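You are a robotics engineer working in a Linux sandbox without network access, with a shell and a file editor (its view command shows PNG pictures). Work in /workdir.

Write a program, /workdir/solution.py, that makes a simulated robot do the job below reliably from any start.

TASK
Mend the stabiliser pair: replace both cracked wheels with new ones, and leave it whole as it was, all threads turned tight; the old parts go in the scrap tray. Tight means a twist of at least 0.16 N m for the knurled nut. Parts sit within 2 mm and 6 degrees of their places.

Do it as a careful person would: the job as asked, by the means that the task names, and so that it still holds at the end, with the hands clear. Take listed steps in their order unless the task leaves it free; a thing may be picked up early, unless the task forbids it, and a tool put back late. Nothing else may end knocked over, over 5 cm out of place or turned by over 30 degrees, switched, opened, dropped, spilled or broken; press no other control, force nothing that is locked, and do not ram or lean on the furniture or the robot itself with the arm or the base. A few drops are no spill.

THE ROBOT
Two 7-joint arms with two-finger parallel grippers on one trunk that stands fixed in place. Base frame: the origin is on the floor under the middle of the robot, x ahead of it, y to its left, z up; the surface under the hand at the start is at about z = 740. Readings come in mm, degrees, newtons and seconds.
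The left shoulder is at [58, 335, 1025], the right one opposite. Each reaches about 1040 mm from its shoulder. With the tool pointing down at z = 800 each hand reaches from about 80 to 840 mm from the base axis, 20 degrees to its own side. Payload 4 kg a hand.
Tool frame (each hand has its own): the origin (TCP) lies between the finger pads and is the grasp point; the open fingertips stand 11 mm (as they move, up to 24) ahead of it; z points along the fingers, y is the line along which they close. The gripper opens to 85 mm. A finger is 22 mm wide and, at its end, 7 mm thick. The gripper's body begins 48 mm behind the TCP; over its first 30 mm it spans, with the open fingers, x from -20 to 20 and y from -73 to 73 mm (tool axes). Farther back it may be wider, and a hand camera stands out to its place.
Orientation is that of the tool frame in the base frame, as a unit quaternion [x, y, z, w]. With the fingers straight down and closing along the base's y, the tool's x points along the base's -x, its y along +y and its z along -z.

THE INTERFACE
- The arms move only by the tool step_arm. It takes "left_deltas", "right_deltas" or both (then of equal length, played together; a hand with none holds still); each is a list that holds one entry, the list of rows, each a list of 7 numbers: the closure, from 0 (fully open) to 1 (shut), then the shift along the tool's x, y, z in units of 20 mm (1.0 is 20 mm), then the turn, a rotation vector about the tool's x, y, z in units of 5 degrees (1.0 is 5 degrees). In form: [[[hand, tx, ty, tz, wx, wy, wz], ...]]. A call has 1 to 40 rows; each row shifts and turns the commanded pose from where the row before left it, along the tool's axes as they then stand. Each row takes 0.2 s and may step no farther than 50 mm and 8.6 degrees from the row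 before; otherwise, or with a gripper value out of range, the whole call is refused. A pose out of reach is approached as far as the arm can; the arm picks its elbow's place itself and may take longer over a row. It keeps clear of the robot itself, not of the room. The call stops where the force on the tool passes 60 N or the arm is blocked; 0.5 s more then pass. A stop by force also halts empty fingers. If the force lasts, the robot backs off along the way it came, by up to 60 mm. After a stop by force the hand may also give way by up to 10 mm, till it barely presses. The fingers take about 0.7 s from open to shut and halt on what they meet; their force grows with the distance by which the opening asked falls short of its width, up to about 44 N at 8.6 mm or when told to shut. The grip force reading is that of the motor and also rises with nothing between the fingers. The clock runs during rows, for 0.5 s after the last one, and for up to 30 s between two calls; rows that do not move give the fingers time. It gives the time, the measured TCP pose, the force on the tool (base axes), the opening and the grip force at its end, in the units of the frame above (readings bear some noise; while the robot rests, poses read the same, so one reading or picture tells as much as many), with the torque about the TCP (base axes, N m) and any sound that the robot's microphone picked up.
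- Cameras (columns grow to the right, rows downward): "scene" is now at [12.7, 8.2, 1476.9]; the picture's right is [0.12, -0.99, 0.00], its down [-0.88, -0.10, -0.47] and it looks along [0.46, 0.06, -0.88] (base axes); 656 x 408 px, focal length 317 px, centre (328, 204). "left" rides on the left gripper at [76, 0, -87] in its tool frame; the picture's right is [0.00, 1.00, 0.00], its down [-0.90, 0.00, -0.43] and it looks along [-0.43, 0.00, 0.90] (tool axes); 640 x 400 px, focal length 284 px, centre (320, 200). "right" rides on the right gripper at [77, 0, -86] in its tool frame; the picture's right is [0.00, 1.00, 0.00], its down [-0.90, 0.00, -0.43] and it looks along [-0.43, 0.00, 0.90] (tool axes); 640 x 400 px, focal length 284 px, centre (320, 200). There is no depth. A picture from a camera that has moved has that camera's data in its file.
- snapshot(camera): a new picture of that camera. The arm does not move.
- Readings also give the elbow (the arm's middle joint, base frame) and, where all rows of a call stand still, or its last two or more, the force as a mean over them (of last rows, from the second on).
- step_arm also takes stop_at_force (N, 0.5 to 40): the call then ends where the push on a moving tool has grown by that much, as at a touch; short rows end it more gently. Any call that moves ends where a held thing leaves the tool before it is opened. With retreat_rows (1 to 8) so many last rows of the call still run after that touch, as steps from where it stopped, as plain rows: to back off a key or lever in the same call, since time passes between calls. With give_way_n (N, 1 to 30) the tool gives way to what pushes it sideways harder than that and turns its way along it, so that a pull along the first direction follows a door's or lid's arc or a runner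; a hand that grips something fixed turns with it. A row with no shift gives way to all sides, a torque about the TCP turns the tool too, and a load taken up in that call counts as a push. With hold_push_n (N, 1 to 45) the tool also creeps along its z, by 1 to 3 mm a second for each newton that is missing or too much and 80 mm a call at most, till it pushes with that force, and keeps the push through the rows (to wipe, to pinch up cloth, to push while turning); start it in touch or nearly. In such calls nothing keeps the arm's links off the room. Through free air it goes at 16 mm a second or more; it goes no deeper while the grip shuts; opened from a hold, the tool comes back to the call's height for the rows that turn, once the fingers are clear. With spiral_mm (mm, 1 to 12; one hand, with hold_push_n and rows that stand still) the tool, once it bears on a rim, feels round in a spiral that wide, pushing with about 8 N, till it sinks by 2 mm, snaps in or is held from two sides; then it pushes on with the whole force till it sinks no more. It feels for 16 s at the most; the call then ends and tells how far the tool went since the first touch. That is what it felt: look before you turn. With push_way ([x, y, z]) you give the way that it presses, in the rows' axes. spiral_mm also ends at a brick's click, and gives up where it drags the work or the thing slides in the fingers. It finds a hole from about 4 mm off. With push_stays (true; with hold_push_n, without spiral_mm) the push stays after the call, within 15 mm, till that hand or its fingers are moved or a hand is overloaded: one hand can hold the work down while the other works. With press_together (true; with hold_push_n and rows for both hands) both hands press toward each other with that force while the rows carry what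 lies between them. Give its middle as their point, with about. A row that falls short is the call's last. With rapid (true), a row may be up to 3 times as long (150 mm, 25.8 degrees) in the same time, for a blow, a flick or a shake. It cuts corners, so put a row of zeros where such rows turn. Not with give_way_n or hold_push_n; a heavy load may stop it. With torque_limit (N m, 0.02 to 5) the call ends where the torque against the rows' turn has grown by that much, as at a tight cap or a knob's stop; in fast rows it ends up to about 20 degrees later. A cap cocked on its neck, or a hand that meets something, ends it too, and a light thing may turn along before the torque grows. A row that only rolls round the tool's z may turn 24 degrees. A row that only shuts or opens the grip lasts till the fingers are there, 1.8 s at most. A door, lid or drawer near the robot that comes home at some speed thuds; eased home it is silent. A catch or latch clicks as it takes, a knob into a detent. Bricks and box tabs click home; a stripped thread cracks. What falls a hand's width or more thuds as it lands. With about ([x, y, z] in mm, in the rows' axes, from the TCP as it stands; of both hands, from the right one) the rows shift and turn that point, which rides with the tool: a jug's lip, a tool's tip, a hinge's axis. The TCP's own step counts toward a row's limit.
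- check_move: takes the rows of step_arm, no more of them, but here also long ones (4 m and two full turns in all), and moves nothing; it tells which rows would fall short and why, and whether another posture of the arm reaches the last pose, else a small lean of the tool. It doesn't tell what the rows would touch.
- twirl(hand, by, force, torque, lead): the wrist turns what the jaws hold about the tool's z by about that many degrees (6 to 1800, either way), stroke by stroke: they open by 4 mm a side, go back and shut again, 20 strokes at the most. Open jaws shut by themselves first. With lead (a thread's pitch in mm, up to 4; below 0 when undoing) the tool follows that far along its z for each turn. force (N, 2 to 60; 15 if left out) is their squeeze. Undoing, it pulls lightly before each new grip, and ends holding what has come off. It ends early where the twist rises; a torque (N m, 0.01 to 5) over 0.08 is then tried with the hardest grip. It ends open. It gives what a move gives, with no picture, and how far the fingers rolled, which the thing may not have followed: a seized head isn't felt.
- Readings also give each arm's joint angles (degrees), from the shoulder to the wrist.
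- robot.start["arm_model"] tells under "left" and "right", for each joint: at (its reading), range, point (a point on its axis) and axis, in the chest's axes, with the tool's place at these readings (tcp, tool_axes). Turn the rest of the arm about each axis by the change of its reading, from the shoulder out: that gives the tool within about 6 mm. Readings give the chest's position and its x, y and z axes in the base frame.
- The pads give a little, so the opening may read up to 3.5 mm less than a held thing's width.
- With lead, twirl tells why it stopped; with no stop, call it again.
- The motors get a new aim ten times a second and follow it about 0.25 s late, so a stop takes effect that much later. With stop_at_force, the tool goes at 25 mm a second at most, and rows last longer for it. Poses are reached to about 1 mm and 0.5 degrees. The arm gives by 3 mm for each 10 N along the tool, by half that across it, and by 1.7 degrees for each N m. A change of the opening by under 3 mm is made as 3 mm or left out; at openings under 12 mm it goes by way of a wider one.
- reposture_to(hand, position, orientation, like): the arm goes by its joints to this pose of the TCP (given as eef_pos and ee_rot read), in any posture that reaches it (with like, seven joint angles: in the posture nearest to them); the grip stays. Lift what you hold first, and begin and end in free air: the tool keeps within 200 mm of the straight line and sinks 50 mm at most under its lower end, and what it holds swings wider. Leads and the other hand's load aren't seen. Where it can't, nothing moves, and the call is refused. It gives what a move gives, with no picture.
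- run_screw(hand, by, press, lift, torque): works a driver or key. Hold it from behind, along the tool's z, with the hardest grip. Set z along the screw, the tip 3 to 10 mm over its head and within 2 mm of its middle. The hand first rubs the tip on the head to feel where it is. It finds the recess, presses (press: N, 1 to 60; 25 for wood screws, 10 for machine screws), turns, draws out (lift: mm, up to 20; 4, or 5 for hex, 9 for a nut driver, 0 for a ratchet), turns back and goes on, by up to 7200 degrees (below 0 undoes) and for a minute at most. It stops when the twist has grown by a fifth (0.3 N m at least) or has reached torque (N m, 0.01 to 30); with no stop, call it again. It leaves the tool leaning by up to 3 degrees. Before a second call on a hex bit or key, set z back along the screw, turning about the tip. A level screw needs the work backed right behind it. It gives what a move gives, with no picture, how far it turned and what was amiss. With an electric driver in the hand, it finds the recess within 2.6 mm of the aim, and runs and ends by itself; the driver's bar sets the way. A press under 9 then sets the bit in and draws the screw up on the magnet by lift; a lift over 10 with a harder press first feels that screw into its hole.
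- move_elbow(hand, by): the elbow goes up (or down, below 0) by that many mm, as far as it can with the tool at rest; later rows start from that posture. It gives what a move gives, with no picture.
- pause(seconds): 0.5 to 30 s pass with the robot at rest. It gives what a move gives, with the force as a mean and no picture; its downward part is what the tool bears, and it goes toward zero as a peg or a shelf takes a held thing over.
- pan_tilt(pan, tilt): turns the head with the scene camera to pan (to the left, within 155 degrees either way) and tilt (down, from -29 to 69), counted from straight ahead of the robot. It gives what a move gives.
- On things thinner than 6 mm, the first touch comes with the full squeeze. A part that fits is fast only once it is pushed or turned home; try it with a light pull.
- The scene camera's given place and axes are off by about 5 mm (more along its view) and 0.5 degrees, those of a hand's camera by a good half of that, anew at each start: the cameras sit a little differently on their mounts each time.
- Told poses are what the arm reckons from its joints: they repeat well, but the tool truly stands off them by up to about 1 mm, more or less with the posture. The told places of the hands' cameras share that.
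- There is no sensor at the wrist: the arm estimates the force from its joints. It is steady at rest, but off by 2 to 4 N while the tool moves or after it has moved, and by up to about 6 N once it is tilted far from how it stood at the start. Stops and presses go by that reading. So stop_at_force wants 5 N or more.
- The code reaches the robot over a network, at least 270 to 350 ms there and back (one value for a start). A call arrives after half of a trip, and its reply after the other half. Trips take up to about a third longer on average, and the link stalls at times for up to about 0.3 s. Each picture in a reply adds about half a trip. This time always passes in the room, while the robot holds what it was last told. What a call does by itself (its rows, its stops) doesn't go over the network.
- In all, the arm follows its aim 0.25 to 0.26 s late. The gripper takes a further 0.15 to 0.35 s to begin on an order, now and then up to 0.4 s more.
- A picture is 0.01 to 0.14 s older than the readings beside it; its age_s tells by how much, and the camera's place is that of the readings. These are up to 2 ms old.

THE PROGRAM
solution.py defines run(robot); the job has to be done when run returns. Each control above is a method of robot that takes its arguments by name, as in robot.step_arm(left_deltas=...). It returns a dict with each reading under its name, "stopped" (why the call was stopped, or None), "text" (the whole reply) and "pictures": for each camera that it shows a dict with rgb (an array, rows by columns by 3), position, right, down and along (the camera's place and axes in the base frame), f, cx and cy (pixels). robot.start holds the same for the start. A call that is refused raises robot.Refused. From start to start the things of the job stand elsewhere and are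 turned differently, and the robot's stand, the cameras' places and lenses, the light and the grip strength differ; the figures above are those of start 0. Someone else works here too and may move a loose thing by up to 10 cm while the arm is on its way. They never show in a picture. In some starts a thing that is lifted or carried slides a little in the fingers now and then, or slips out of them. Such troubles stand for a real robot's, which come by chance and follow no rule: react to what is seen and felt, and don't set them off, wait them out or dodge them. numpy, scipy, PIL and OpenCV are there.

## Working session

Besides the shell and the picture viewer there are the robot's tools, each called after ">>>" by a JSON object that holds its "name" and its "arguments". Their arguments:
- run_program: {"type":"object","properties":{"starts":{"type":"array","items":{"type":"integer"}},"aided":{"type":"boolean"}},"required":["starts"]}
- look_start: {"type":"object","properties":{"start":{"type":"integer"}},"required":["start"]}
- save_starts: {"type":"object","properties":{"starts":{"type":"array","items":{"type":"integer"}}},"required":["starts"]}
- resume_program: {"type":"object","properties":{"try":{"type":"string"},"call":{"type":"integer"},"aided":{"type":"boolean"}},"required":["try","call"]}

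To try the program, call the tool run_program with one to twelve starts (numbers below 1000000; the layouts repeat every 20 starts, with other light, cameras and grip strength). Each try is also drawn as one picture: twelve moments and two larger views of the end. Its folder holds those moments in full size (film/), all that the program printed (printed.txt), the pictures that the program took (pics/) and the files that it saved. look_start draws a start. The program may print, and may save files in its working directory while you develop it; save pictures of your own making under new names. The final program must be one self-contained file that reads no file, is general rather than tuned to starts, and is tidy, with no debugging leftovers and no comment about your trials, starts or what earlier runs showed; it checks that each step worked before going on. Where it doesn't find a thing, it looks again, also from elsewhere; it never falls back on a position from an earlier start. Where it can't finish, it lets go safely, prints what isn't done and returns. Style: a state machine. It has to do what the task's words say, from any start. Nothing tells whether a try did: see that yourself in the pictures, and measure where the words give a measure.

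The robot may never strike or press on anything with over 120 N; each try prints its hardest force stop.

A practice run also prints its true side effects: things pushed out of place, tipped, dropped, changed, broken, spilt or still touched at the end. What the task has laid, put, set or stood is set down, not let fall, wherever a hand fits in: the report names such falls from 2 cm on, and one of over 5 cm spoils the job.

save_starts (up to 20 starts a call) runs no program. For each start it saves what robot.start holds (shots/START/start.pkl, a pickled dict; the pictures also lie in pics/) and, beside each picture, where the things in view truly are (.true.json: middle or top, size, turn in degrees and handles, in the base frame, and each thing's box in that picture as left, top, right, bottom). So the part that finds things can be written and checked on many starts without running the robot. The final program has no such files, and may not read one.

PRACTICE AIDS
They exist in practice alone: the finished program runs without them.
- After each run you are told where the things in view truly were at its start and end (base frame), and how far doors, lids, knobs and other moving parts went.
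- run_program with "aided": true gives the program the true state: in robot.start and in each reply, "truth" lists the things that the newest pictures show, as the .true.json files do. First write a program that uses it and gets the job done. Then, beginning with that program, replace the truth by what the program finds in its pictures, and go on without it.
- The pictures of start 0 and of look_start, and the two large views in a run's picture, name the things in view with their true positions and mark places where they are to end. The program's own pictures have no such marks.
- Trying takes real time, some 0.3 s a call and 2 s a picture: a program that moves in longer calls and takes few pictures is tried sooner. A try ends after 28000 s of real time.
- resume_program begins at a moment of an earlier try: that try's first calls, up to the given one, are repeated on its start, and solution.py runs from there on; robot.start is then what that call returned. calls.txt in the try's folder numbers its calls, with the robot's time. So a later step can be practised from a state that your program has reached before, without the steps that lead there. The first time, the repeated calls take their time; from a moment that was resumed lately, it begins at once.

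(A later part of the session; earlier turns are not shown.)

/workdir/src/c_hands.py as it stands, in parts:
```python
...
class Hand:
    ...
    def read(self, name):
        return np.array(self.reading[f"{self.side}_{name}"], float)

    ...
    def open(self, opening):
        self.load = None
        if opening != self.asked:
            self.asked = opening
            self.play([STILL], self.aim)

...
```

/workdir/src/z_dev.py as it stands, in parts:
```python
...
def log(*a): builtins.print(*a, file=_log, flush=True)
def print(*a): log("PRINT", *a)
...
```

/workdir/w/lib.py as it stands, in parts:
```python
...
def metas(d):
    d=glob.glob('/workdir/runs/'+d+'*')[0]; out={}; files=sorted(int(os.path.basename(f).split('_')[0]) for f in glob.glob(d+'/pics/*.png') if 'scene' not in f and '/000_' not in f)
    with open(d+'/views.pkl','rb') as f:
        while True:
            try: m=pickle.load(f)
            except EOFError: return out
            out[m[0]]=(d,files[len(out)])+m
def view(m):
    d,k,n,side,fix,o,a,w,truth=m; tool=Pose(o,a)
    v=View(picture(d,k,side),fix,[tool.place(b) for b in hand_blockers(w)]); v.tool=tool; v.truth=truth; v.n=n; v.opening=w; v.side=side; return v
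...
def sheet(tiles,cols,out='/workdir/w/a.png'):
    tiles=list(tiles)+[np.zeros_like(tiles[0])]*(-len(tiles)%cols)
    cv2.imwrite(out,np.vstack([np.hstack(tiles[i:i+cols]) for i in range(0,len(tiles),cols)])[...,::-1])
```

```bash
cd /workdir; echo "=== 85"; n=$(grep -n "SLID axle collar True 6.0" runs/026_start85/log.txt | head -1 | cut -d: -f1); sed -n "$((n-8)),$((n+14))p" runs/026_start85/log.txt | cut -c1-250;  tail -n +$n runs/026_start85/log.txt | grep -E "SLID|TWIST|SEEN|PRINT" | head -16 | cut -c1-150; echo "=== 89"; n=$(grep -n "== LIFT fit the axle collar of the left axle t 829" runs/026_start89/log.txt | cut -d: -f1); tail -n +$n runs/026_start89/log.txt | grep -E "^==|SEEN|SLID|FOUND|PRINT|DROP|TWIST" | grep -v -E "CHOOSE|RECOVER" | head -34 | cut -c1-150; n=$(grep -n "PRINT Tighten" runs/026_start89/log.txt | cut -d: -f1); sed -n "$((n-16)),$((n))p" runs/026_start89/log.txt | cut -c1-220
```

```text
=== 85
 375 t899 l n1 c1.00 d[0.0, 0.0, 0.0] w0  p [454.3, 248.5, 764.4] F [1.2, 0.5, 0.3] T 0.09 o 26.0 q [-18, 48, -45, 114, 53, 41, 32]  
== LIFT fit the axle collar of the left axle t 898.6
 376 t900 l n2 c1.00 d[0.0, 0.0, -15.0] w0  p [453.8, 248.5, 779.6] F [1.1, 2.0, -3.1] T -0.06 o 26.0 q [-19, 47, -47, 113, 51, 43, 33]  
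== SLIDE_ON fit the axle collar of the left axle t 899.9
 377 t901 l n3 c1.00 d[0.0, 0.0, -113.5] w0  p [454.2, 248.6, 892.6] F [0.7, 2.3, -1.2] T 0.01 o 26.0 q [-28, 37, -59, 107, 38, 58, 44]  
 378 t903 l n4 c1.00 d[120.5, 48.0, 0.0] w8  p [395.0, 132.8, 892.8] F [0.6, 4.2, -0.2] T 0.17 o 26.0 q [-10, 36, -61, 109, 37, 58, 33]  
 379 t904 l n1 c1.00 d[0.0, 0.0, 7.0] w0  p [395.4, 132.9, 886.0] F [2.3, -0.6, 1.0] T 0.04 o 26.0 q [-10, 37, -60, 110, 38, 57, 33]  
 380 t908 l n18 c1.00 d[0.0, 0.0, 51.6] w0 {'stop_at_force': 7.0} p [395.0, 133.1, 846.4] F [0.1, 1.4, 1.1] T -0.06 o 26.0 q [-6, 40, -55, 112, 43, 51, 29] the force on the tool changed by 
    SLID axle collar True 6.0
 381 t912 l n3 c1.00 d[0.0, 0.0, 0.0] w0 {'hold_push_n': 8, 'spiral_mm': 4} p [395.3, 134.5, 840.2] F [0.4, -0.7, 1.1] T -0.17 o 26.0 q [-6, 40, -54, 113, 43, 50, 28] it sank and bears again, or is h ['the left tool went since the first touch: [0.2, 
 382 t914 l n2 c1.00 d[-0.0, 0.0, 5.8] w0 {'stop_at_force': 7.0} p [395.3, 134.5, 840.2] F [0.2, -0.5, 0.6] T -0.16 o 26.0 q [-6, 40, -54, 113, 43, 50, 29] the force on the tool changed by 
    SLID axle collar True -0.2
 383 t916 l n1 c0.46 d[0.0, 0.0, 0.0] w0  p [395.2, 134.5, 840.2] F [0.5, -0.1, 0.4] T -0.17 o 46.4 q [-6, 40, -54, 113, 43, 50, 29]  
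 384 t917 l n4 c0.46 d[0.2, -0.0, -60.0] w0  p [395.3, 135.0, 900.5] F [-0.4, 1.8, -1.2] T -0.27 o 46.4 q [-11, 35, -60, 109, 36, 58, 35]  
 385 t917 snapshot {'camera': 'left'}
    SEEN slide_on axle collar True q 0.84 shift [0.3, 1.3] at [395.8, 135.1, 819.7] tilt 0 TRUE off [-0.8, -0.1, 1.3] tilt 0
== CHOOSE fit the knurled nut of the left axle t 917.2
 386 t920 l n9 c0.46 d[-278.8, -152.0, -110.3] w-71  p [440.0, 470.6, 1010.4] F [-0.3, 1.4, 0.3] T 0.09 o 46.4 q [-56, 22, -50, 94, 18, 72, 32]  
== GRIP fit the knurled nut of the left axle t 920.5
 387 t926 r n17 c0.39 d[493.6, -214.2, 119.2] w-110  p [276.4, 137.8, 889.0] F [-0.7, -0.6, 2.4] T -0.05 o 52.8 q [47, 40, -31, 85, 22, 61, 57]  
 388 t928 r n2 c0.39 d[0.0, 0.0, 66.7] w0  p [276.1, 137.9, 822.2] F [-0.4, 0.3, 1.5] T 0.02 o 52.8 q [48, 46, -29, 89, 26, 52, 54]  
 389 t930 r n1 c0.46 d[0.0, 0.0, 0.0] w0  p [275.8, 138.6, 822.2] F [0.0, 0.0, 0.9] T 0.0 o 46.8 q [48, 46, -29, 89, 26, 52, 54]  
 390 t930 snapshot {'camera': 'right'}
    SLID axle collar True 6.0
    SLID axle collar True -0.2
    SEEN slide_on axle collar True q 0.84 shift [0.3, 1.3] at [395.8, 135.1, 819.7] tilt 0 TRUE off [-0.8, -0.1, 1.3] tilt 0
    SEEN grip knurled nut True q 0.97 shift [-0.2, 0.1] at [275.4, 138.9, 744.7] tilt 0 TRUE off [-1.4, 1.1, 1.3] tilt 180
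== SLIDE_ON fit the knurled nut of the left axle t 939.3
PRINT Slide_on: the knurled nut slipped out of the fingers.
    SEEN grip knurled nut True q 1.0 shift [0.4, -0.2] at [326.9, 134.7, 744.7] tilt 0 TRUE off [-0.9, 1.3, 1.3] tilt 0
== SLIDE_ON fit the knurled nut of the left axle t 987.6
PRINT Slide_on: the knurled nut slipped out of the fingers.
    SEEN search knurled nut False q 0.13 shift [-1.2, -0.6] at [394.3, 133.2, 839.7] tilt 0 TRUE off [-44.3, -17.2, -34.7] tilt 2
    SEEN grip knurled nut True q 0.74 shift [0.1, 0.5] at [350.0, 116.0, 803.7] tilt 0 TRUE off [-0.0, -0.0, 1.3] tilt 2
== SLIDE_ON fit the knurled nut of the left axle t 1031.6
    SLID knurled nut True 0.8
    TWIST 0.12 nut z 90.9
    TWIST 0.06 nut z 90.4
    TWIST 0.11 nut z 88.2
=== 89
== LIFT fit the axle collar of the left axle t 829.5
== SLIDE_ON fit the axle collar of the left axle t 830.7
    SLID axle collar True -0.3
    SEEN slide_on axle collar True q 0.77 shift [0.7, 0.5] at [596.0, 85.1, 819.7] tilt 0 TRUE off [-1.0, -0.1, 1.3] tilt 0
== GRIP fit the knurled nut of the left axle t 842.5
    SEEN grip knurled nut True q 0.98 shift [-0.1, -0.3] at [472.9, 78.5, 744.7] tilt 0 TRUE off [0.1, 0.5, 1.3] tilt 0
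== LIFT fit the knurled nut of the left axle t 856.5
== SLIDE_ON fit the knurled nut of the left axle t 857.7
    DROP knurled nut near [521.7, 81.7, 892.6]
PRINT Slide_on: the knurled nut slipped out of the fingers.
== SEARCH fit the knurled nut of the left axle t 864.5
    FOUND knurled nut  at [525.8, 85.5, 744.7] tilt 0 TRUE off [-0.8, 0.5, 1.3] tilt 0
== GRIP fit the knurled nut of the left axle t 876.5
    SEEN grip knurled nut True q 1.0 shift [0.2, 0.2] at [526.0, 85.7, 744.7] tilt 0 TRUE off [-1.0, 0.3, 1.3] tilt 0
== LIFT fit the knurled nut of the left axle t 898.4
== SLIDE_ON fit the knurled nut of the left axle t 899.6
    DROP knurled nut near [557.1, 80.9, 893.9]
PRINT Slide_on: the knurled nut slipped out of the fingers.
== SEARCH fit the knurled nut of the left axle t 907.7
    SEEN search knurled nut False q 0.13 shift [-2.3, -0.9] at [593.0, 83.7, 839.7] tilt 0 TRUE off [-111.0, -6.7, -93.7] tilt 180
    FOUND knurled nut  at [481.8, 76.9, 748.1] tilt 19 TRUE off [0.2, 0.1, -2.1] tilt 180
== GRIP fit the knurled nut of the left axle t 919.4
    SEEN grip knurled nut True q 0.81 shift [1.8, -0.9] at [483.6, 76.0, 748.1] tilt 19 TRUE off [-1.6, 1.0, -2.1] tilt 180
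== LIFT fit the knurled nut of the left axle t 941.7
PRINT Lift: the knurled nut of the left axle is held askew and is put down first.
== PARK fit the knurled nut of the left axle t 942.9
    SEEN park knurled nut True q 0.89 shift [-1.1, 2.9] at [472.5, 81.5, 744.7] tilt 0 TRUE off [-0.5, -0.5, 1.3] tilt 180
== GRIP fit the knurled nut of the left axle t 957.7
    SEEN grip knurled nut True q 0.98 shift [0.3, -0.2] at [472.8, 81.3, 744.7] tilt 0 TRUE off [-0.8, -0.3, 1.3] tilt 180
== LIFT fit the knurled nut of the left axle t 972.1
== SLIDE_ON fit the knurled nut of the left axle t 973.4
    SLID knurled nut True 3.2
== TIGHTEN fit the knurled nut of the left axle t 981.8
PRINT Tighten: the fingers missed the knurled nut.
 420 t970 l n15 c0.46 d[0.0, 0.0, 45.0] w0 {'stop_at_force': 7.0} p [473.0, 81.3, 764.5] F [0.5, 1.4, 2.3] T -0.07 o 45.5 q [12, 49, -31, 98, 35, 43, 70]  
 421 t972 l n1 c1.00 d[0.0, 0.0, 0.0] w0  p [473.0, 81.2, 764.8] F [0.9, 0.9, 2.8] T -0.06 o 29.6 q [12, 49, -31, 98, 35, 43, 70]  
== LIFT fit the knurled nut of the left axle t 972.1
 422 t973 l n2 c1.00 d[0.0, 0.0, -15.0] w0  p [474.0, 81.1, 780.1] F [-0.3, -0.9, 0.0] T -0.14 o 29.6 q [11, 48, -32, 98, 34, 45, 71]  
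== SLIDE_ON fit the knurled nut of the left axle t 973.4
 423 t975 l n3 c1.00 d[0.0, 0.0, -113.7] w0  p [473.7, 81.5, 894.1] F [0.4, -0.4, 0.4] T -0.16 o 29.6 q [7, 38, -38, 91, 26, 60, 77]  
 424 t977 l n5 c1.00 d[-55.5, -107.1, -0.0] w-35  p [596.5, 84.6, 892.7] F [-0.4, -0.1, 1.2] T -0.17 o 29.6 q [12, 48, -27, 66, 21, 70, 57]  
 425 t978 l n1 c1.00 d[-0.0, 0.0, 7.0] w0  p [596.4, 84.6, 886.6] F [-0.2, -1.0, 1.4] T -0.08 o 29.6 q [12, 49, -27, 67, 21, 69, 57]  
 426 t979 l n1 c1.00 d[0.0, 0.7, 0.5] w-0  p [595.8, 84.9, 886.0] F [1.0, -2.0, 1.4] T -0.12 o 29.6 q [12, 49, -27, 67, 21, 69, 57]  
 427 t982 l n11 c1.00 d[-0.1, 0.0, 32.2] w0 {'stop_at_force': 7.0} p [594.8, 84.9, 863.0] F [-0.5, -0.4, 0.2] T -0.2 o 29.6 q [12, 50, -27, 69, 22, 66, 56] the force on the tool changed by 
    SLID knurled nut True 3.2
== TIGHTEN fit the knurled nut of the left axle t 981.8
 428 t983 l n1 c0.49 d[0.0, 0.0, 0.0] w0  p [594.9, 84.9, 863.2] F [0.1, -1.4, 1.0] T -0.2 o 42.9 q [12, 50, -27, 69, 22, 66, 56]  
 429 t989 l n27 c0.49 d[0.0, 0.0, 0.0] w-215  p [595.0, 84.1, 863.1] F [-1.0, -0.9, 1.1] T -0.12 o 42.9 q [38, 48, 27, 70, -22, 66, -131]  
 430 t990 l n1 c0.49 d[-0.0, -0.0, 3.9] w-0  p [595.0, 84.1, 859.0] F [-1.0, -0.3, 3.8] T -0.17 o 42.9 q [38, 49, 26, 71, -22, 65, -130]  
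 431 t992 l n1 c1.00 d[0.0, 0.0, 0.0] w0  p [595.2, 84.2, 859.4] F [-0.3, -1.1, 3.6] T -0.01 o 9.6 q [38, 48, 26, 71, -22, 65, -130]  
PRINT Tighten: the fingers missed the knurled nut.
```

```bash
cd /workdir; cat > w/t26.py <<'E'
exec(open('/workdir/w/lib.py').read())
for s,n0 in ((85,380),(89,355)):
    print('==',s); last=None
    for n,m in metas(f'026_start{s}').items():
        if n<n0: continue
        cur=[(t['name'][:6],t['centre'],t['tilt']) for t in m[-1] if t['name'] in('axle collar','knurled nut') and t['centre'][1]>0]
        if cur!=last: print(n,cur)
        last=cur
E
python3 w/t26.py | cut -c1-200; grep -n -E "^== (TIGHTEN|PRESS)|DROP" runs/026_start85/log.txt | tail -7;  n=$(grep -n "== TIGHTEN" runs/026_start85/log.txt | cut -d: -f1); sed -n "$((n-3)),$((n+2))p" runs/026_start85/log.txt | cut -c1-200; grep TWIST runs/026_start85/log.txt | tr '\n' ' '
```

```text
== 85
385 [('axle c', [395.0, 135.0, 821.0], 0), ('knurle', [274.0, 140.0, 746.0], 180)]
403 [('axle c', [396.0, 135.0, 821.0], 0), ('knurle', [326.0, 136.0, 746.0], 0)]
423 [('axle c', [553.0, 168.0, 767.0], 180), ('knurle', [350.0, 116.0, 805.0], 2)]
652 [('axle c', [553.0, 168.0, 767.0], 180), ('knurle', [395.0, 135.0, 832.0], 0)]
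== 89
356 [('axle c', [595.0, 85.0, 821.0], 0), ('knurle', [473.0, 79.0, 746.0], 0)]
372 [('axle c', [595.0, 85.0, 821.0], 0), ('knurle', [525.0, 86.0, 746.0], 0)]
391 [('axle c', [652.0, 116.0, 785.0], 79), ('knurle', [482.0, 77.0, 746.0], 180)]
409 [('axle c', [652.0, 116.0, 785.0], 79), ('knurle', [473.0, 81.0, 870.0], 161)]
414 [('axle c', [652.0, 116.0, 785.0], 79), ('knurle', [472.0, 81.0, 746.0], 180)]
436 [('axle c', [652.0, 116.0, 785.0], 79), ('knurle', [595.0, 85.0, 822.0], 180)]
465:    DROP axle collar near [517.3, 270.7, 897.6]
580:    DROP knurled nut near [335.2, 136.5, 890.8]
614:    DROP knurled nut near [394.9, 128.0, 892.8]
652:== TIGHTEN fit the knurled nut of the left axle t 1039.8
883:    DROP end cap near [395.7, 203.1, 893.0]
967:    DROP end cap near [395.7, 133.0, 891.7]
1113:== PRESS fit the end cap of the left axle t 1745.4
 441 t1037 l n1 c1.00 d[-0.3, 0.1, -0.5] w-0  p [395.5, 133.6, 884.6] F [-0.3, 1.9, -1.7] T -0.08 o 30.0 q [-7, 34, -54, 110, 34, 54, 37]  
 442 t1040 l n11 c1.00 d[-0.1, 0.0, 31.6] w0 {'stop_at_force': 7.0} p [395.3, 134.4, 859.8] F [-1.1, 1.4, 1.7] T -0.06 o 30.0 q [-5, 36, -51, 112, 36, 50, 35] the force on the tool changed by 
    SLID knurled nut True 0.8
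== TIGHTEN fit the knurled nut of the left axle t 1039.8
 443 t1041 l n1 c0.49 d[0.0, 0.0, 0.0] w0  p [395.5, 133.2, 859.7] F [-1.0, 0.3, -0.2] T -0.09 o 43.6 q [-5, 36, -51, 112, 36, 50, 35]  
 444 t1048 l n27 c0.49 d[0.0, 0.0, 0.0] w-215  p [395.2, 133.4, 859.9] F [0.2, 0.0, -0.4] T -0.22 o 43.6 q [36, 26, 7, 113, -5, 42, -140]  
    TWIST 0.12 nut z 90.9     TWIST 0.06 nut z 90.4     TWIST 0.11 nut z 88.2     TWIST 0.11 nut z 86.1     TWIST 0.17 nut z 86.0     TWIST 0.27 nut z 86.0     TWIST 0.3 nut z 86.0 
```

```bash
cd /workdir; cat > w/t27.py <<'E'
exec(open('/workdir/w/lib.py').read())
ims=[]
for d,pat,k in (('026_start82','SEEN grip end cap False',0),('026_start82','SEEN grip end cap False',1),('026_start89','SEEN grip axle collar False',0)):
    L=open(f'/workdir/runs/{d}/log.txt').read().split('\n')
    i=[j for j,l in enumerate(L) if pat in l][k]; print(L[i])
    n=[int(l.split()[0]) for l in L[:i] if 'snapshot' in l][-1]
    v=view(metas(d)[n]); im=(255*(v.rgb/255.)**0.7).astype(np.uint8)[:,70:570].copy(); ims.append(im)
sheet(ims,3)
E
python3 w/t27.py
```

```text
    SEEN grip end cap False q 0.45 shift [1.2, 0.3] at [466.2, -83.4, 805.1] tilt 90 TRUE off [-0.2, 0.4, -0.1] tilt 90
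    SEEN grip end cap False q 0.53 shift [-0.3, 0.3] at [464.9, -82.8, 804.7] tilt 90 TRUE off [1.1, -0.2, 0.3] tilt 90
    SEEN grip axle collar False q 0.22 shift [-0.3, 0.7] at [570.6, 103.5, 796.5] tilt 0 TRUE off [0.4, -0.5, 2.5] tilt 0
```

View /workdir/w/a.png

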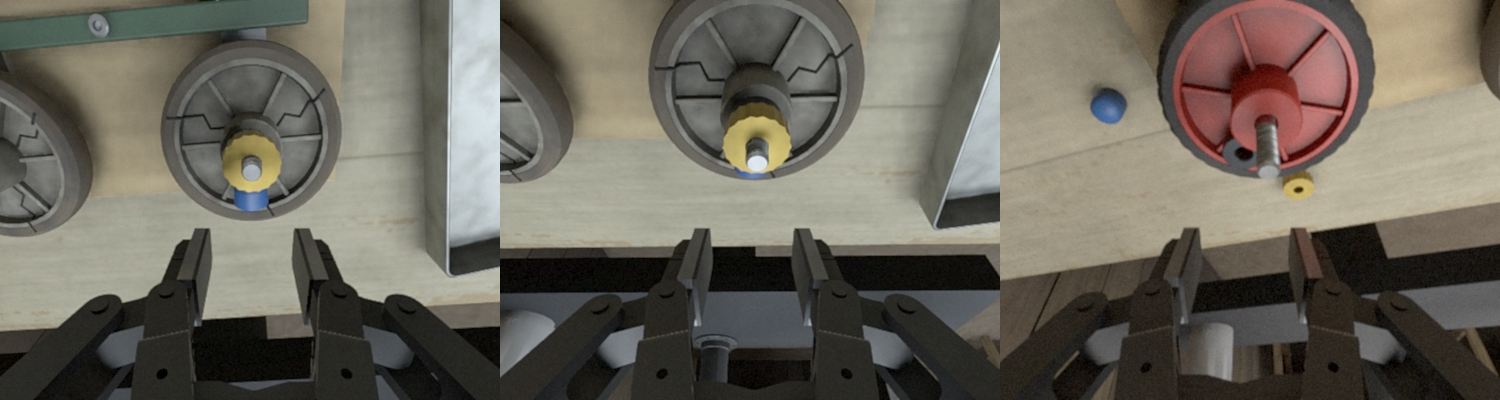

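```bash
cd /workdir && wc -l src/*.py && cat build.sh && cat src/a_parts.py && cat src/e_job.py
```

```text
  174 src/a_parts.py
  295 src/b_vision.py
  270 src/c_hands.py
  196 src/d_bench.py
  598 src/e_job.py
   97 src/z_dev.py
   27 src/z_drop.py
 1657 total
#!/bin/bash
# build.sh [extra files]: concatenates the sources into solution.py
cd /workdir; cat src/a_parts.py src/b_vision.py src/c_hands.py src/d_bench.py src/e_job.py "$@" > solution.py; python -m py_compile solution.py && wc -l solution.py
"""Mend the stabiliser pair: swap both cracked wheels for new ones.

Each axle is stripped (cap, nut, collar, wheel) and the pair is built up again in the
leaflet's order. Things are found with the cameras, and each step is checked by sight
or by touch. Lengths are in mm, angles in degrees, forces in N and twists in N m.
"""
from contextlib import suppress
from dataclasses import dataclass, field
from enum import Enum, auto
from functools import cached_property, partial
from itertools import chain, islice, product

import cv2
import numpy as np
from scipy.optimize import least_squares
from scipy.spatial.transform import Rotation

UP = np.array([0.0, 0.0, 1.0])


# ---------------------------------------------------------------- geometry

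def turn_about(axis, degrees):
    return Rotation.from_euler(axis, degrees, degrees=True).as_matrix()


def from_rotvec(degrees):
    return Rotation.from_rotvec(degrees, degrees=True).as_matrix()


def to_rotvec(matrix):
    return Rotation.from_matrix(matrix).as_rotvec(degrees=True)


def at_height(place, z):
    return np.array([place[0], place[1], z], float)


def gap(a, b):
    """Level distance between two places."""
    return float(np.hypot(a[0] - b[0], a[1] - b[1]))


def outside_box(points, middle, half):
    """How far points lie beside a level oblong; below 0 inside it."""
    return (np.abs(points[..., :2] - middle) - half).max(-1)


def heading(vector):
    return float(np.degrees(np.arctan2(vector[1], vector[0])))


def rings(*profile):
    """Points on a turned shape, given as (radius, height) pairs."""
    a = np.radians(np.arange(0, 360, 6))
    return np.vstack([np.column_stack([r * np.cos(a), r * np.sin(a), np.full(a.size, float(z))])
                      for r, z in profile])


def lattice(xs, ys, zs):
    return np.array([[x, y, z] for x in xs for y in ys for z in zs], float)


@dataclass
class Pose:
    """Where a thing is: the middle of its underside, and its axes."""
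    origin: np.ndarray
    axes: np.ndarray

    @classmethod
    def upright(cls, origin, yaw=0.0):
        return cls(np.array(origin, float), turn_about("z", yaw))

    @classmethod
    def along(cls, origin, axis):
        """A pose whose z is a given direction and whose y is level."""
        tilt = np.degrees(np.arccos(np.clip(axis[2], -1, 1)))
        return cls(np.array(origin, float), turn_about("z", heading(axis)) @ turn_about("y", tilt))

    @property
    def axis(self):
        return self.axes[:, 2]

    @property
    def tilt(self):
        return float(np.degrees(np.arccos(np.clip(self.axis[2], -1, 1))))

    def place(self, points):
        return np.asarray(points, float) @ self.axes.T + self.origin

    def local(self, points):
        return (np.asarray(points, float) - self.origin) @ self.axes

    def times(self, inner):
        return Pose(self.place(inner.origin), self.axes @ inner.axes)

    def inverted(self, height):
        """The pose of a thing of some height that fills the same room the other way up."""
        return Pose(self.place(UP * height), self.axes * [-1, 1, -1])


# ---------------------------------------------------------------- the product

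@dataclass(frozen=True, eq=False)
class Contour:
    """A convex shape whose outline shows as an edge."""
    tint: str         # a colour measure that is higher inside it
    points: np.ndarray
    face: int = 0     # 1 if it shows only from above, -1 if only from below


@dataclass(frozen=True, eq=False)
class Kind:
    name: str
    bulk: tuple       # (radius, height) of the cylinders that it fills; the last one is gripped
    seat: float       # underside above the table when it is fitted
    grip: float       # TCP above the underside in a straight grip
    colour: str       # the tint in which it stands out
    tilts: tuple      # at about which it may come to rest
    contours: tuple

    @property
    def radius(self):
        return self.bulk[0][0]

    @property
    def width(self):
        return 2 * self.bulk[-1][0]

    @property
    def height(self):
        return self.bulk[-1][1]

    @property
    def middle(self):
        """The middle of its main contour."""
        return UP * self.contours[0].points[:, 2].mean()

    @property
    def hull(self):
        return rings(*[(radius, z) for radius, top in self.bulk for z in (0, top)])


def on_both_faces(tint, radius, height):
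    return Contour(tint, rings((radius, height)), 1), Contour(tint, rings((radius, 0)), -1)


WHEEL_BULK = ((57.5, 23), (18, 40))
CAP_SHAPE = rings((10.8, 0), (10.8, 12.7), (10, 15.1), (8.3, 16.8), (5.4, 18.2), (1, 19))
CAP = Kind("end cap", ((11, 19),), 99, 26, "blue", (0, 90, 180, 45, 135), (
    Contour("navy", CAP_SHAPE), Contour("dark", rings((5, 0)), -1)))
NUT = Kind("knurled nut", ((15, 12),), 86, 25.4, "brass", (0, 90, 30, 60), (
    Contour("gold", rings((14.5, 0), (14.5, 12))), *on_both_faces("dark", 4.7, 12)))
COLLAR = Kind("axle collar", ((13, 10),), 76, 25.2, "slate", (0, 90, 30, 60), (
    Contour("slate", rings((12.8, 0), (12.8, 10))), *on_both_faces("any", 5.6, 10)))
NEW_WHEEL = Kind("new wheel", WHEEL_BULK, 36, 47, "red", (0, 20), (
    Contour("rim", rings((48.1, 22.4))), Contour("dark", rings((4.7, 40)), 1)))
OLD_WHEEL = Kind("cracked wheel", WHEEL_BULK, 36, 47, "any", (0, 20, 180, 160), (
    Contour("any", rings((56.7, 6), (56.7, 20))), Contour("any", rings((44.4, 22.1)), 1),
    Contour("any", rings((44.4, 3.9)), -1), *on_both_faces("dark", 4.7, 40)))

TABLE_GUESS = 740.0
AXLE_SPACING = 170.0
AXLE_TOP = 110.0           # above the table, as are the next two
STACK_TOP = CAP.seat + CAP.height
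THREAD_START = 95.0        # underside of a nut that rests on the thread
PITCH = 1.5
TRAY_HALF = np.array([150.0, 85.0])
TRAY_RIM, TRAY_FLOOR = 36.0, 4.0
TRAY_CONTOURS = (Contour("grey", lattice((-149, 149), (-84, 84), (TRAY_RIM,))),)
LEAFLET_HALF, LEAFLET_TOP = np.array([97.0, 210.0]), 265.0
# Board, cross bar and brackets: middle, half size and top, from midway between the axles.
FRAME_BOXES = (((59, 0), (106, 151), 21), ((68, 0), (10, 135), 36), ((120, -85), (45, 16), 75),
               ((120, 85), (45, 16), 75))


# ---------------------------------------------------------------- the job

class State(Enum):
    SURVEY = auto()
    CALIBRATE = auto()
    LOCATE = auto()
    CHOOSE = auto()
    SEARCH = auto()
    GRIP = auto()
    UNSCREW = auto()
    LIFT = auto()
    PARK = auto()
    SCRAP = auto()
    SLIDE_ON = auto()
    TIGHTEN = auto()
    PRESS = auto()
    RECOVER = auto()
    INSPECT = auto()
    FINISH = auto()
    DONE = auto()


@dataclass
class Step:
    part: Part
    goal: State
    false_leads: list = field(default_factory=list)     # places where a closer look did not show the part
    failed_aims: list = field(default_factory=list)     # at which the hand did not get hold of it

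    def __str__(self):
        verb = {State.PARK: "take off", State.SCRAP: "scrap", State.SLIDE_ON: "fit"}[self.goal]
        return f"{verb} the {self.part}"

    def doubts(self, pose):
        return (sum(gap(pose.origin, place) < 12 for place in self.false_leads) > 1
                or sum(gap(pose.origin, aim) < 25 for aim in self.failed_aims) > 4)

    def dislike(self, aim):
        """A cost for aims like those that have failed."""
        misses = [(aim - failed + 90) % 180 - 90 for failed in self.failed_aims if gap(aim, failed) < 30]
        return sum(400 * np.exp(-np.sum((miss / [6, 6, 20, 25, 12, 12]) ** 2)) for miss in misses)


class Job:
    """The state machine: each state is a method that returns the next state."""

    ATTEMPTS = 10
    CARRY = 128.0             # above the table, for the lowest point of a load or of the fingers
    STROKE = 300.0
    RUN_DOWN_TWIST = 0.25
    TIGHT_TWIST = 0.18

    def __init__(self, robot):
        self.robot = robot
        self.left, self.right = Hand(robot, "left"), Hand(robot, "right")
        self.hand = self.right
        self.head = robot.start["head pan, tilt"]
        self.scene_fix = np.zeros(6)
        self.bench = self.first_view = None
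        self.steps = []
        self.mishaps = self.inspections = 0
        self.resume = State.SURVEY

    def run(self):
        state = State.SURVEY
        while state is not State.DONE:
            if state in (State.SURVEY, State.CALIBRATE, State.LOCATE, State.CHOOSE):
                self.resume = state
            try:
                state = getattr(self, state.name.lower())()
            except (Mishap, Failure, self.robot.Refused) as trouble:
                print(f"{state.name.capitalize()}: {trouble}.")
                self.mishaps += 1
                if state is State.FINISH:
                    state = State.DONE
                elif isinstance(trouble, Failure) or self.mishaps >= self.ATTEMPTS:
                    state = State.FINISH
                else:
                    state = State.RECOVER
        if not self.bench:
            print("Not done: the whole job, as the stabiliser pair was not found.")
        for step in self.steps:
            print(f"Not done: {step}.")

    @property
    def step(self):
        return self.steps[0]

    @property
    def part(self):
        return self.step.part

    def step_done(self):
        self.steps.pop(0)
        self.mishaps = 0
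        return State.CHOOSE

    # -- getting about

    def go(self, aim):
        """Take the working hand to an aim, over the parts and in front of the leaflet."""
        hand, frame = self.hand, self.bench.frame
        height = self.bench.table + self.CARRY + hand.hang
        if gap(hand.aim, aim) > 120:
            for end in (hand.aim, aim):
                depth = frame.local(end[:3])[0]
                if depth > 130:
                    corner = at_height(end[:3] - frame.axes[:, 0] * (depth - 90), height)
                    hand.travel(righted(np.append(corner, end[3:])), height)
        hand.travel(aim, height)

    def rest(self):
        """Take the working hand to its side, high above the table."""
        if self.bench:
            self.go(self.hand.home)
            if self.hand.contorted:
                self.hand.go_home()

    def use(self, hand):
        """Make a hand the working one, with the other one out of its way."""
        if hand is not self.hand:
            self.rest()
            self.hand = hand

    def use_hand_for(self, place):
        """Use a hand that reaches a place and the part's goal; of two such, the one on the part's side."""
        part = self.part
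        left_first = part.kind is NEW_WHEEL or part.kind is not OLD_WHEEL and part.axle.name == "left"
        hands = (self.left, self.right) if left_first else (self.right, self.left)
        self.use(min(hands, key=lambda hand: (not hand.reaches(place), not hand.reaches(self.goal_place()),
                                              hand.overreach(hand.aim_at(place)))))

    def goal_place(self):
        """Where the TCP is when the part lies in the tray or sits on its axle."""
        part, bench = self.part, self.bench
        under = bench.slot(part) if self.step.goal is State.SCRAP else bench.seat(part.axle, part.kind).origin
        return under + UP * part.kind.grip

    def unease(self, aim, opening):
        """A measure of how little room an aim leaves the hand, and how much it asks of the arm."""
        hand = self.hand
        return (self.bench.crowding(tool_pose(aim).place(hand_hull(opening)), self.part)
                + 100 * hand.overreach(aim) + abs(aim[3] - hand.yaw_at(aim)) / 20 + 3 * np.abs(aim[4:]).sum())

    # -- looking

    def scene_views(self):
        """Views of the scene camera with the hands out of the way, straight on first."""
        self.rest()
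        pan, tilt = self.head
        for turn, nod in ((0, 0), (25, -6), (-25, -6), (0, -15)):
            self.robot.pan_tilt(pan=pan + turn, tilt=tilt + nod)
            yield View(self.robot.snapshot(camera="scene")["pictures"]["scene"], self.scene_fix)

    def seek(self, name, finder):
        """What a finder makes of the first scene view that shows its thing."""
        for view in self.scene_views():
            found = finder(view)
            if found:
                return found
        raise Mishap(f"the {name} is not in view")

    def locate_tray(self):
        centre, bare = self.bench.frame.origin, self.bench.bare_points
        self.bench.tray = self.seek("tray", lambda view: find_tray(view, centre, wood_colour([view], bare)))

    def confirm(self, part, slack, complaint):
        """Look whether a part is where it should be, and take its place from the picture."""
        seen = seen_at([self.hand.look()], part.kind, part.pose, slack)
        if not seen:
            part.sure = False
            raise Mishap(f"the {part} {complaint}")
        if not part.mounted:
            part.pose = seen

    def touch_cap(self, axle, force=6.0):
        """Push on a fitted cap with shut fingers. Gives the TCP's height at the end."""
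        hand = self.hand
        hand.shut()
        self.go(hand.aim_at(at_height(axle.reckoned[hand.side], self.bench.table + STACK_TOP + 40)))
        hand.feel_down(28 + 0.6 * force, force)
        return hand.tool.origin[2]

    # -- states: getting to know the bench

    def survey(self):
        """Find the axles and list the steps."""
        for hand in (self.left, self.right):
            with suppress(Mishap):
                hand.travel(hand.home, hand.home[2])
            hand.go_home()
        for view in self.scene_views():
            caps = find_axles(view)
            if caps:
                break
        else:
            raise Mishap("the axles are not in view")
        self.first_view = view
        bench = self.bench = Bench(*caps)
        self.steps = [Step(bench.part(kind, axle), State.SCRAP if kind is OLD_WHEEL else State.PARK)
                      for axle in bench.axles for kind in (CAP, NUT, COLLAR, OLD_WHEEL)]
        self.steps += [Step(bench.part(kind, axle), State.SLIDE_ON)
                       for kind in (NEW_WHEEL, COLLAR, NUT, CAP) for axle in bench.axles]
        return State.CALIBRATE

    def calibrate(self):
        """Tie all three cameras to the caps, whose height is felt."""
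        bench = self.bench
        caps = np.array([bench.seat(axle, CAP).place(CAP.middle) for axle in bench.axles])
        sightings = [(self.first_view, k, pixel) for k, pixel in enumerate(self.first_view.project(caps))]
        for hand in (self.left, self.right):
            self.use(hand)
            caps = self.calibrate_hand(caps)
        self.scene_fix = fit_mount(sightings, caps, (0.1, 0.1), (5, 0.5))[0]
< truncated lines 403-449 >
            for place in spots([view], NEW_WHEEL, bench.frame.origin + NEW_WHEEL.middle, 700):
                start = Pose.upright(place - NEW_WHEEL.middle)
                pose, quality = fit([view], NEW_WHEEL.contours[:1], start, (5, 0, 0, 0), (3, 2))
                if quality > 0.65 and not bench.explains(place, missing[0]):
                    missing.pop(0).pose = pose
                    if not missing:
                        return State.CHOOSE
        raise Mishap("the new wheels are not in view")

    # -- states: taking a part

    def choose(self):
        """Set about the next step."""
        if not self.steps:
            return State.INSPECT
        part = self.part
        if not part.sure:
            return State.SEARCH
        if self.step.goal is State.SCRAP:
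            self.locate_tray()
        self.use_hand_for(part.pose.place(UP * part.kind.grip))
        if part.mounted:
            part.pose.origin[:2] = part.axle.reckoned[self.hand.side][:2]
        return State.GRIP

    def search(self):
        """Look for the part where it was last, then ever farther from there."""
        part, bench, last = self.part, self.bench, self.part.pose
        raster = bench.frame.place(lattice((-130, 0, 130), range(-450, 451, 150), (0,)))
        for around in [last.origin, *sorted(raster, key=lambda place: gap(place, last.origin))]:
            views = self.look_over(around)
            perch = bench.perch(part, self.hand.side)
            perched = gap(last.origin, perch.origin) < 40 and seen_at(views, part.kind, perch)
            for pose in chain([perch] if perched else [], bench.sightings(part, views, around)):
                if not self.step.doubts(pose):
                    if part.kind is NUT and last.tilt > 80 and pose.axis @ last.axis < -0.5:
                        pose = pose.inverted(NUT.height)      # both its faces look alike
                    part.mounted = gap(pose.origin, perch.origin) < 5 and pose.tilt < 15
                    part.pose, part.sure = perch if part.mounted else pose, True
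                    return State.CHOOSE
        raise Failure(f"the {part} is nowhere in view")

    def look_over(self, place):
        """Views of the table round a place from three sides, taken from in front of the leaflet."""
        frame = self.bench.frame
        depth, across, _ = frame.local(place)
        lookout = frame.place([min(depth, 130), across, 130 + 1.75 * self.part.kind.radius])
        self.use_hand_for(lookout)
        views = []
        for twist in (60, 180, 300):
            self.go(self.hand.aim_at(self.hand.within_reach(lookout), twist))
            self.hand.open(WIDE)
            views.append(self.hand.look())
        return views

    def way_to_grip(self, opening):
        """The easiest aim for gripping the part, from over which the camera also sees it."""
        part = self.part
        middle = part.pose.place(part.kind.middle)

        def trouble(way):
            aim, cost = way
            sight = np.linspace(middle, tool_pose(raised(aim, 60)).place(CAMERA), 20)[3:]
            hidden = not part.mounted and self.bench.crowding(sight, part) > 80
            return cost + 150 * hidden + self.unease(aim, opening) + self.step.dislike(aim)

        aim, _ = min(self.hand.aims_to_grip(part), key=trouble, default=(None, 0))
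        if aim is None:
            raise Failure(f"the {part} lies so that it cannot be gripped")
        return aim

    def grip(self):
        """Bring the open fingers round the part and shut them."""
        hand, part, step = self.hand, self.part, self.step
        opening = part.kind.width + 16
        aim = self.way_to_grip(opening)
        step.failed_aims.append(aim)
        self.go(raised(aim, 60))
        hand.open(opening)
        if not part.mounted:
            before = part.pose.origin
            step.false_leads.append(before)
            self.confirm(part, 3, "is no longer there")
            step.false_leads.pop()
            aim[:3] += part.pose.origin - before
        hand.move(raised(aim, 45))
        if hand.feel_down(45):
            if hand.aim[2] > aim[2] + 3:
                part.sure = False
                raise Mishap(f"the fingers met something by the {part}")
            hand.rise(3)
        hand.settle()
        if part.kind is NUT and part.mounted:
            return State.UNSCREW
        hand.take(part)
        return State.LIFT

    def regrip_nut(self, yaw):
        """Open, roll the wrist to a yaw and take the nut again."""
        hand, nut = self.hand, self.part
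        hand.open(NUT.width + 13)
        hand.roll(yaw - hand.aim[3])
        hand.move(np.array([*nut.pose.place(UP * NUT.grip), yaw, 0, 0]))
        hand.settle()
        hand.take(nut)

    def screw(self, degrees, **options):
        """Turn the gripped nut along its thread, and reckon its height. True if a stop cut the turn short."""
        hand, nut, table = self.hand, self.part, self.bench.table
        start = hand.aim[3]
        stopped = hand.roll(degrees, PITCH * degrees / 360, **options)
        height = nut.pose.origin[2] + PITCH * (hand.aim[3] - start) / 360
        nut.pose.origin[2] = np.clip(height, table + NUT.seat, table + THREAD_START)
        return stopped

    def unscrew(self):
        """Undo the nut stroke by stroke, until it follows a light pull."""
        hand, nut = self.hand, self.part
        for _ in range(14):
            self.regrip_nut(hand.yaw_at(nut.pose.origin, 175) - self.STROKE / 2)
            if nut.pose.origin[2] >= self.bench.table + THREAD_START:
                before = hand.tool.origin[2]
                hand.rise(4.0)
                if hand.tool.origin[2] > before + 2.5:
                    return State.LIFT
                hand.rise(-4.0)
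            self.screw(self.STROKE)
        raise Mishap(f"the {nut} does not come off")

    def lift(self):
        """Draw the part off its axle, or off whatever it lies on."""
        hand, part = self.hand, self.part
        self.step.failed_aims.clear()
        self.step.false_leads.clear()
        if part.mounted:
            clear = self.bench.table + AXLE_TOP + 8
            if part.kind is CAP:
                hand.rise(clear + 6 - hand.carried.origin[2], 3.0)
                if hand.carried.origin[2] < clear:
                    hand.rise(9, 3.0)
            else:
                hand.rise(clear - hand.carried.origin[2], 5.0, stop_at_force=25)
            if hand.carried.origin[2] < clear - 5:
                raise Mishap(f"the {part} sticks on its axle")
        else:
            hand.rise(15, 8.0)
        part.mounted = False
        if self.step.goal is State.SLIDE_ON and (part.pose.tilt > 1 or abs(hand.bend) > SLIGHT_LEAN):
            raise Mishap(f"the {part} is held askew and is put down first")
        if self.step.goal is not State.PARK and not hand.reaches(self.goal_place()):
            raise Mishap(f"the {part} is put down for the other hand to take")
        return self.step.goal

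    # -- states: putting it down

    def way_down(self, place):
        """The best aim for putting the load on a place, and its unease."""
        aims = [self.hand.aim_for_load(place, twist) for twist in range(35, 326, 15)]
        return min(((aim, self.unease(aim, self.part.kind.width + 16)) for aim in aims),
                   key=lambda choice: choice[1])

    def set_down(self, place):
        """Put the load on a place and let go of it. False if it met no footing there."""
        hand, part = self.hand, self.part
        aim, _ = self.way_down(place)
        self.go(raised(aim, 42))
        if not hand.feel_down(50) or hand.aim[2] > aim[2] + 12:
            return False
        part.pose = hand.carried
        part.sure = part.pose.tilt < 4
        hand.open(part.kind.width + 16)
        hand.rise(60, 15.0)
        if part.sure:
            part.pose = Pose.upright(at_height(part.pose.origin, place[2]))
            self.confirm(part, 5, "does not stand where it was put")
        return True

    def parking_places(self):
        """Free places on the table for the load, the handiest first."""
        hand, grip = self.hand, UP * self.part.kind.grip
        takers = [each for each in (self.left, self.right) if each.reaches(self.goal_place())]
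        places = [place for place in self.bench.free_spots(self.part)
                  if not hand.overreach(hand.aim_at(place + grip))
                  and any(taker.reaches(place + grip) for taker in takers)]
        if abs(hand.bend) < 3:
            return places
        return sorted(places[:120:4], key=lambda place: self.way_down(place)[1] + gap(place, places[0]) / 5)

    def park(self):
        """Put the load on a free piece of the table."""
        hand, part = self.hand, self.part
        for looks_left in (2, 1, 0):
            places = self.parking_places()
            if not places:
                raise Failure("there is no room on the table")
            self.go(righted(raised(self.way_down(places[0])[0], self.CARRY)))
            if not looks_left or is_bare(hand.look(), places[0], room_for(part.kind), hand.wood):
                if self.set_down(places[0]):
                    return self.step_done() if self.step.goal is State.PARK else State.CHOOSE
            self.bench.unfit.append(places[0])
        raise Mishap(f"the {part} finds no footing on the table")

    def scrap(self):
        """Lay the old wheel in the tray."""
        bench, wheel = self.bench, self.part
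        if not self.set_down(bench.slot(wheel)):
            raise Mishap(f"the {wheel} finds no footing in the tray")
        self.locate_tray()
        if not bench.in_tray(wheel):
            raise Mishap(f"the {wheel} does not lie in the tray")
        return self.step_done()

    def slide_on(self):
        """Put the load over its axle and let it down till it bears."""
        hand, part, top = self.hand, self.part, self.bench.table + AXLE_TOP
        perch = self.bench.perch(part, hand.side)
        self.go(hand.aim_for_load(at_height(perch.origin, top + 11)))
        hand.settle()
        for allowance in (4.5, 4.5, 12, 12):
            hand.feel_down(hand.carried.origin[2] - perch.origin[2] + 6)
            if hand.carried.origin[2] < min(perch.origin[2] + allowance, top - 4):
                break
            hand.play([STILL] * 3, hand.aim, hold_push_n=8, spiral_mm=4)
        else:
            raise Mishap(f"the {part} does not go on")
        if part.kind is NUT and hand.carried.origin[2] < perch.origin[2] - 4.5:
            hand.grasp = hand.grasp.inverted(NUT.height)
            hand.rise(30, 5.0)
            raise Mishap(f"the {part} does not take the thread this way up")
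        part.pose, part.mounted = perch, True
        if part.kind is NUT:
            return State.TIGHTEN
        hand.open(part.kind.width + 20)
        if part.kind is CAP:
            return State.PRESS
        hand.rise(60, 15.0)
        self.confirm(part, 1, "is not on its seat")
        return self.step_done()

    def tighten(self):
        """Run the nut down stroke by stroke, until it sits on the collar and takes a firm twist."""
        hand, nut = self.hand, self.part
        seat = self.bench.table + NUT.seat
        for _ in range(24):
            self.regrip_nut(hand.yaw_at(nut.pose.origin, 175) + self.STROKE / 2)
            hand.rise(-1.2)
            may_sit = self.screw(-self.STROKE, torque_limit=self.RUN_DOWN_TWIST) or nut.pose.origin[2] <= seat
            if may_sit and all(self.twist_taken() > self.TIGHT_TWIST for _ in range(2)):
                if nut.pose.origin[2] > seat + 2.5:
                    raise Mishap(f"the {nut} jams above its seat")
                nut.pose.origin[2] = seat
                return self.step_done()
        raise Mishap(f"the {nut} does not get tight")

    def twist_taken(self):
        """Turn the nut on with the full grip, and give the twist over that of the empty hand."""
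        hand = self.hand

        def twist(turn):
            readings = []
            for _ in range(6):
                turn(-8)
                readings.append(hand.read("torque")[2])
            return np.mean(readings)

        self.regrip_nut(hand.yaw_at(hand.aim, 175) + 60)
        self.screw(-30)
        loaded = twist(self.screw)
        hand.open(NUT.width + 13)
        hand.roll(60)
        hand.roll(-12)
        return loaded - twist(hand.roll)

    def press(self):
        """Push the cap home, and feel that it stands as high as it stood before."""
        hand, cap = self.hand, self.part
        hand.rise(32, 15.0)
        for force in (32, 40, 40):
            self.touch_cap(cap.axle, force)
            proud = self.touch_cap(cap.axle) - cap.axle.cap_touch[hand.side]
            if proud < -3:
                cap.sure = False
                raise Mishap(f"the {cap} is not on it")
            if proud < 0.6:
                cap.pose = self.bench.seat(cap.axle, CAP, hand.side)
                return self.step_done()
        raise Mishap(f"the {cap} does not go home")

    # -- states: mending and ending

    def let_go(self):
        """Part the fingers a little more than the present part is wide."""
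        if self.steps:
            self.hand.open(max(self.hand.asked, self.part.kind.width + 16))

    def recover(self):
        """Free the hand, so that the step can begin anew."""
        holding = self.hand.load and not self.hand.load.mounted
        if not holding:
            self.let_go()
        if self.hand.contorted:
            self.rest()
        return State.PARK if holding else self.resume

    def inspect(self):
        """Look the work over, and list again what has not held."""
        bench, hand = self.bench, self.right
        self.use(hand)
        self.locate_tray()
        for kind, goal in ((OLD_WHEEL, State.SCRAP), (CAP, State.SLIDE_ON)):
            for axle in bench.axles:
                part = bench.part(kind, axle)
                self.go(hand.aim_at(hand.within_reach(part.pose.origin + UP * (kind.grip + 90))))
                hand.open(WIDE)
                part.sure = bool(seen_at([hand.look()], kind, part.pose, 5))
                if not part.sure or (kind is OLD_WHEEL and not bench.in_tray(part)):
                    self.steps.append(Step(part, goal))
        self.inspections += 1
        return State.CHOOSE if self.steps and self.inspections < 3 else State.FINISH

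    def finish(self):
        """Lower whatever is still held till it bears, let go, and take the hands clear."""
        hand = self.hand
        if hand.load and not hand.load.mounted:
            with suppress(Mishap, self.robot.Refused):
                if not any(self.set_down(place) for place in self.parking_places()[:30:10]):
                    self.go(hand.aim_for_load(self.bench.frame.origin + UP * self.CARRY))
                    hand.feel_down(self.CARRY)
        self.let_go()
        self.rest()
        return State.DONE


def run(robot):
    Job(robot).run()
```

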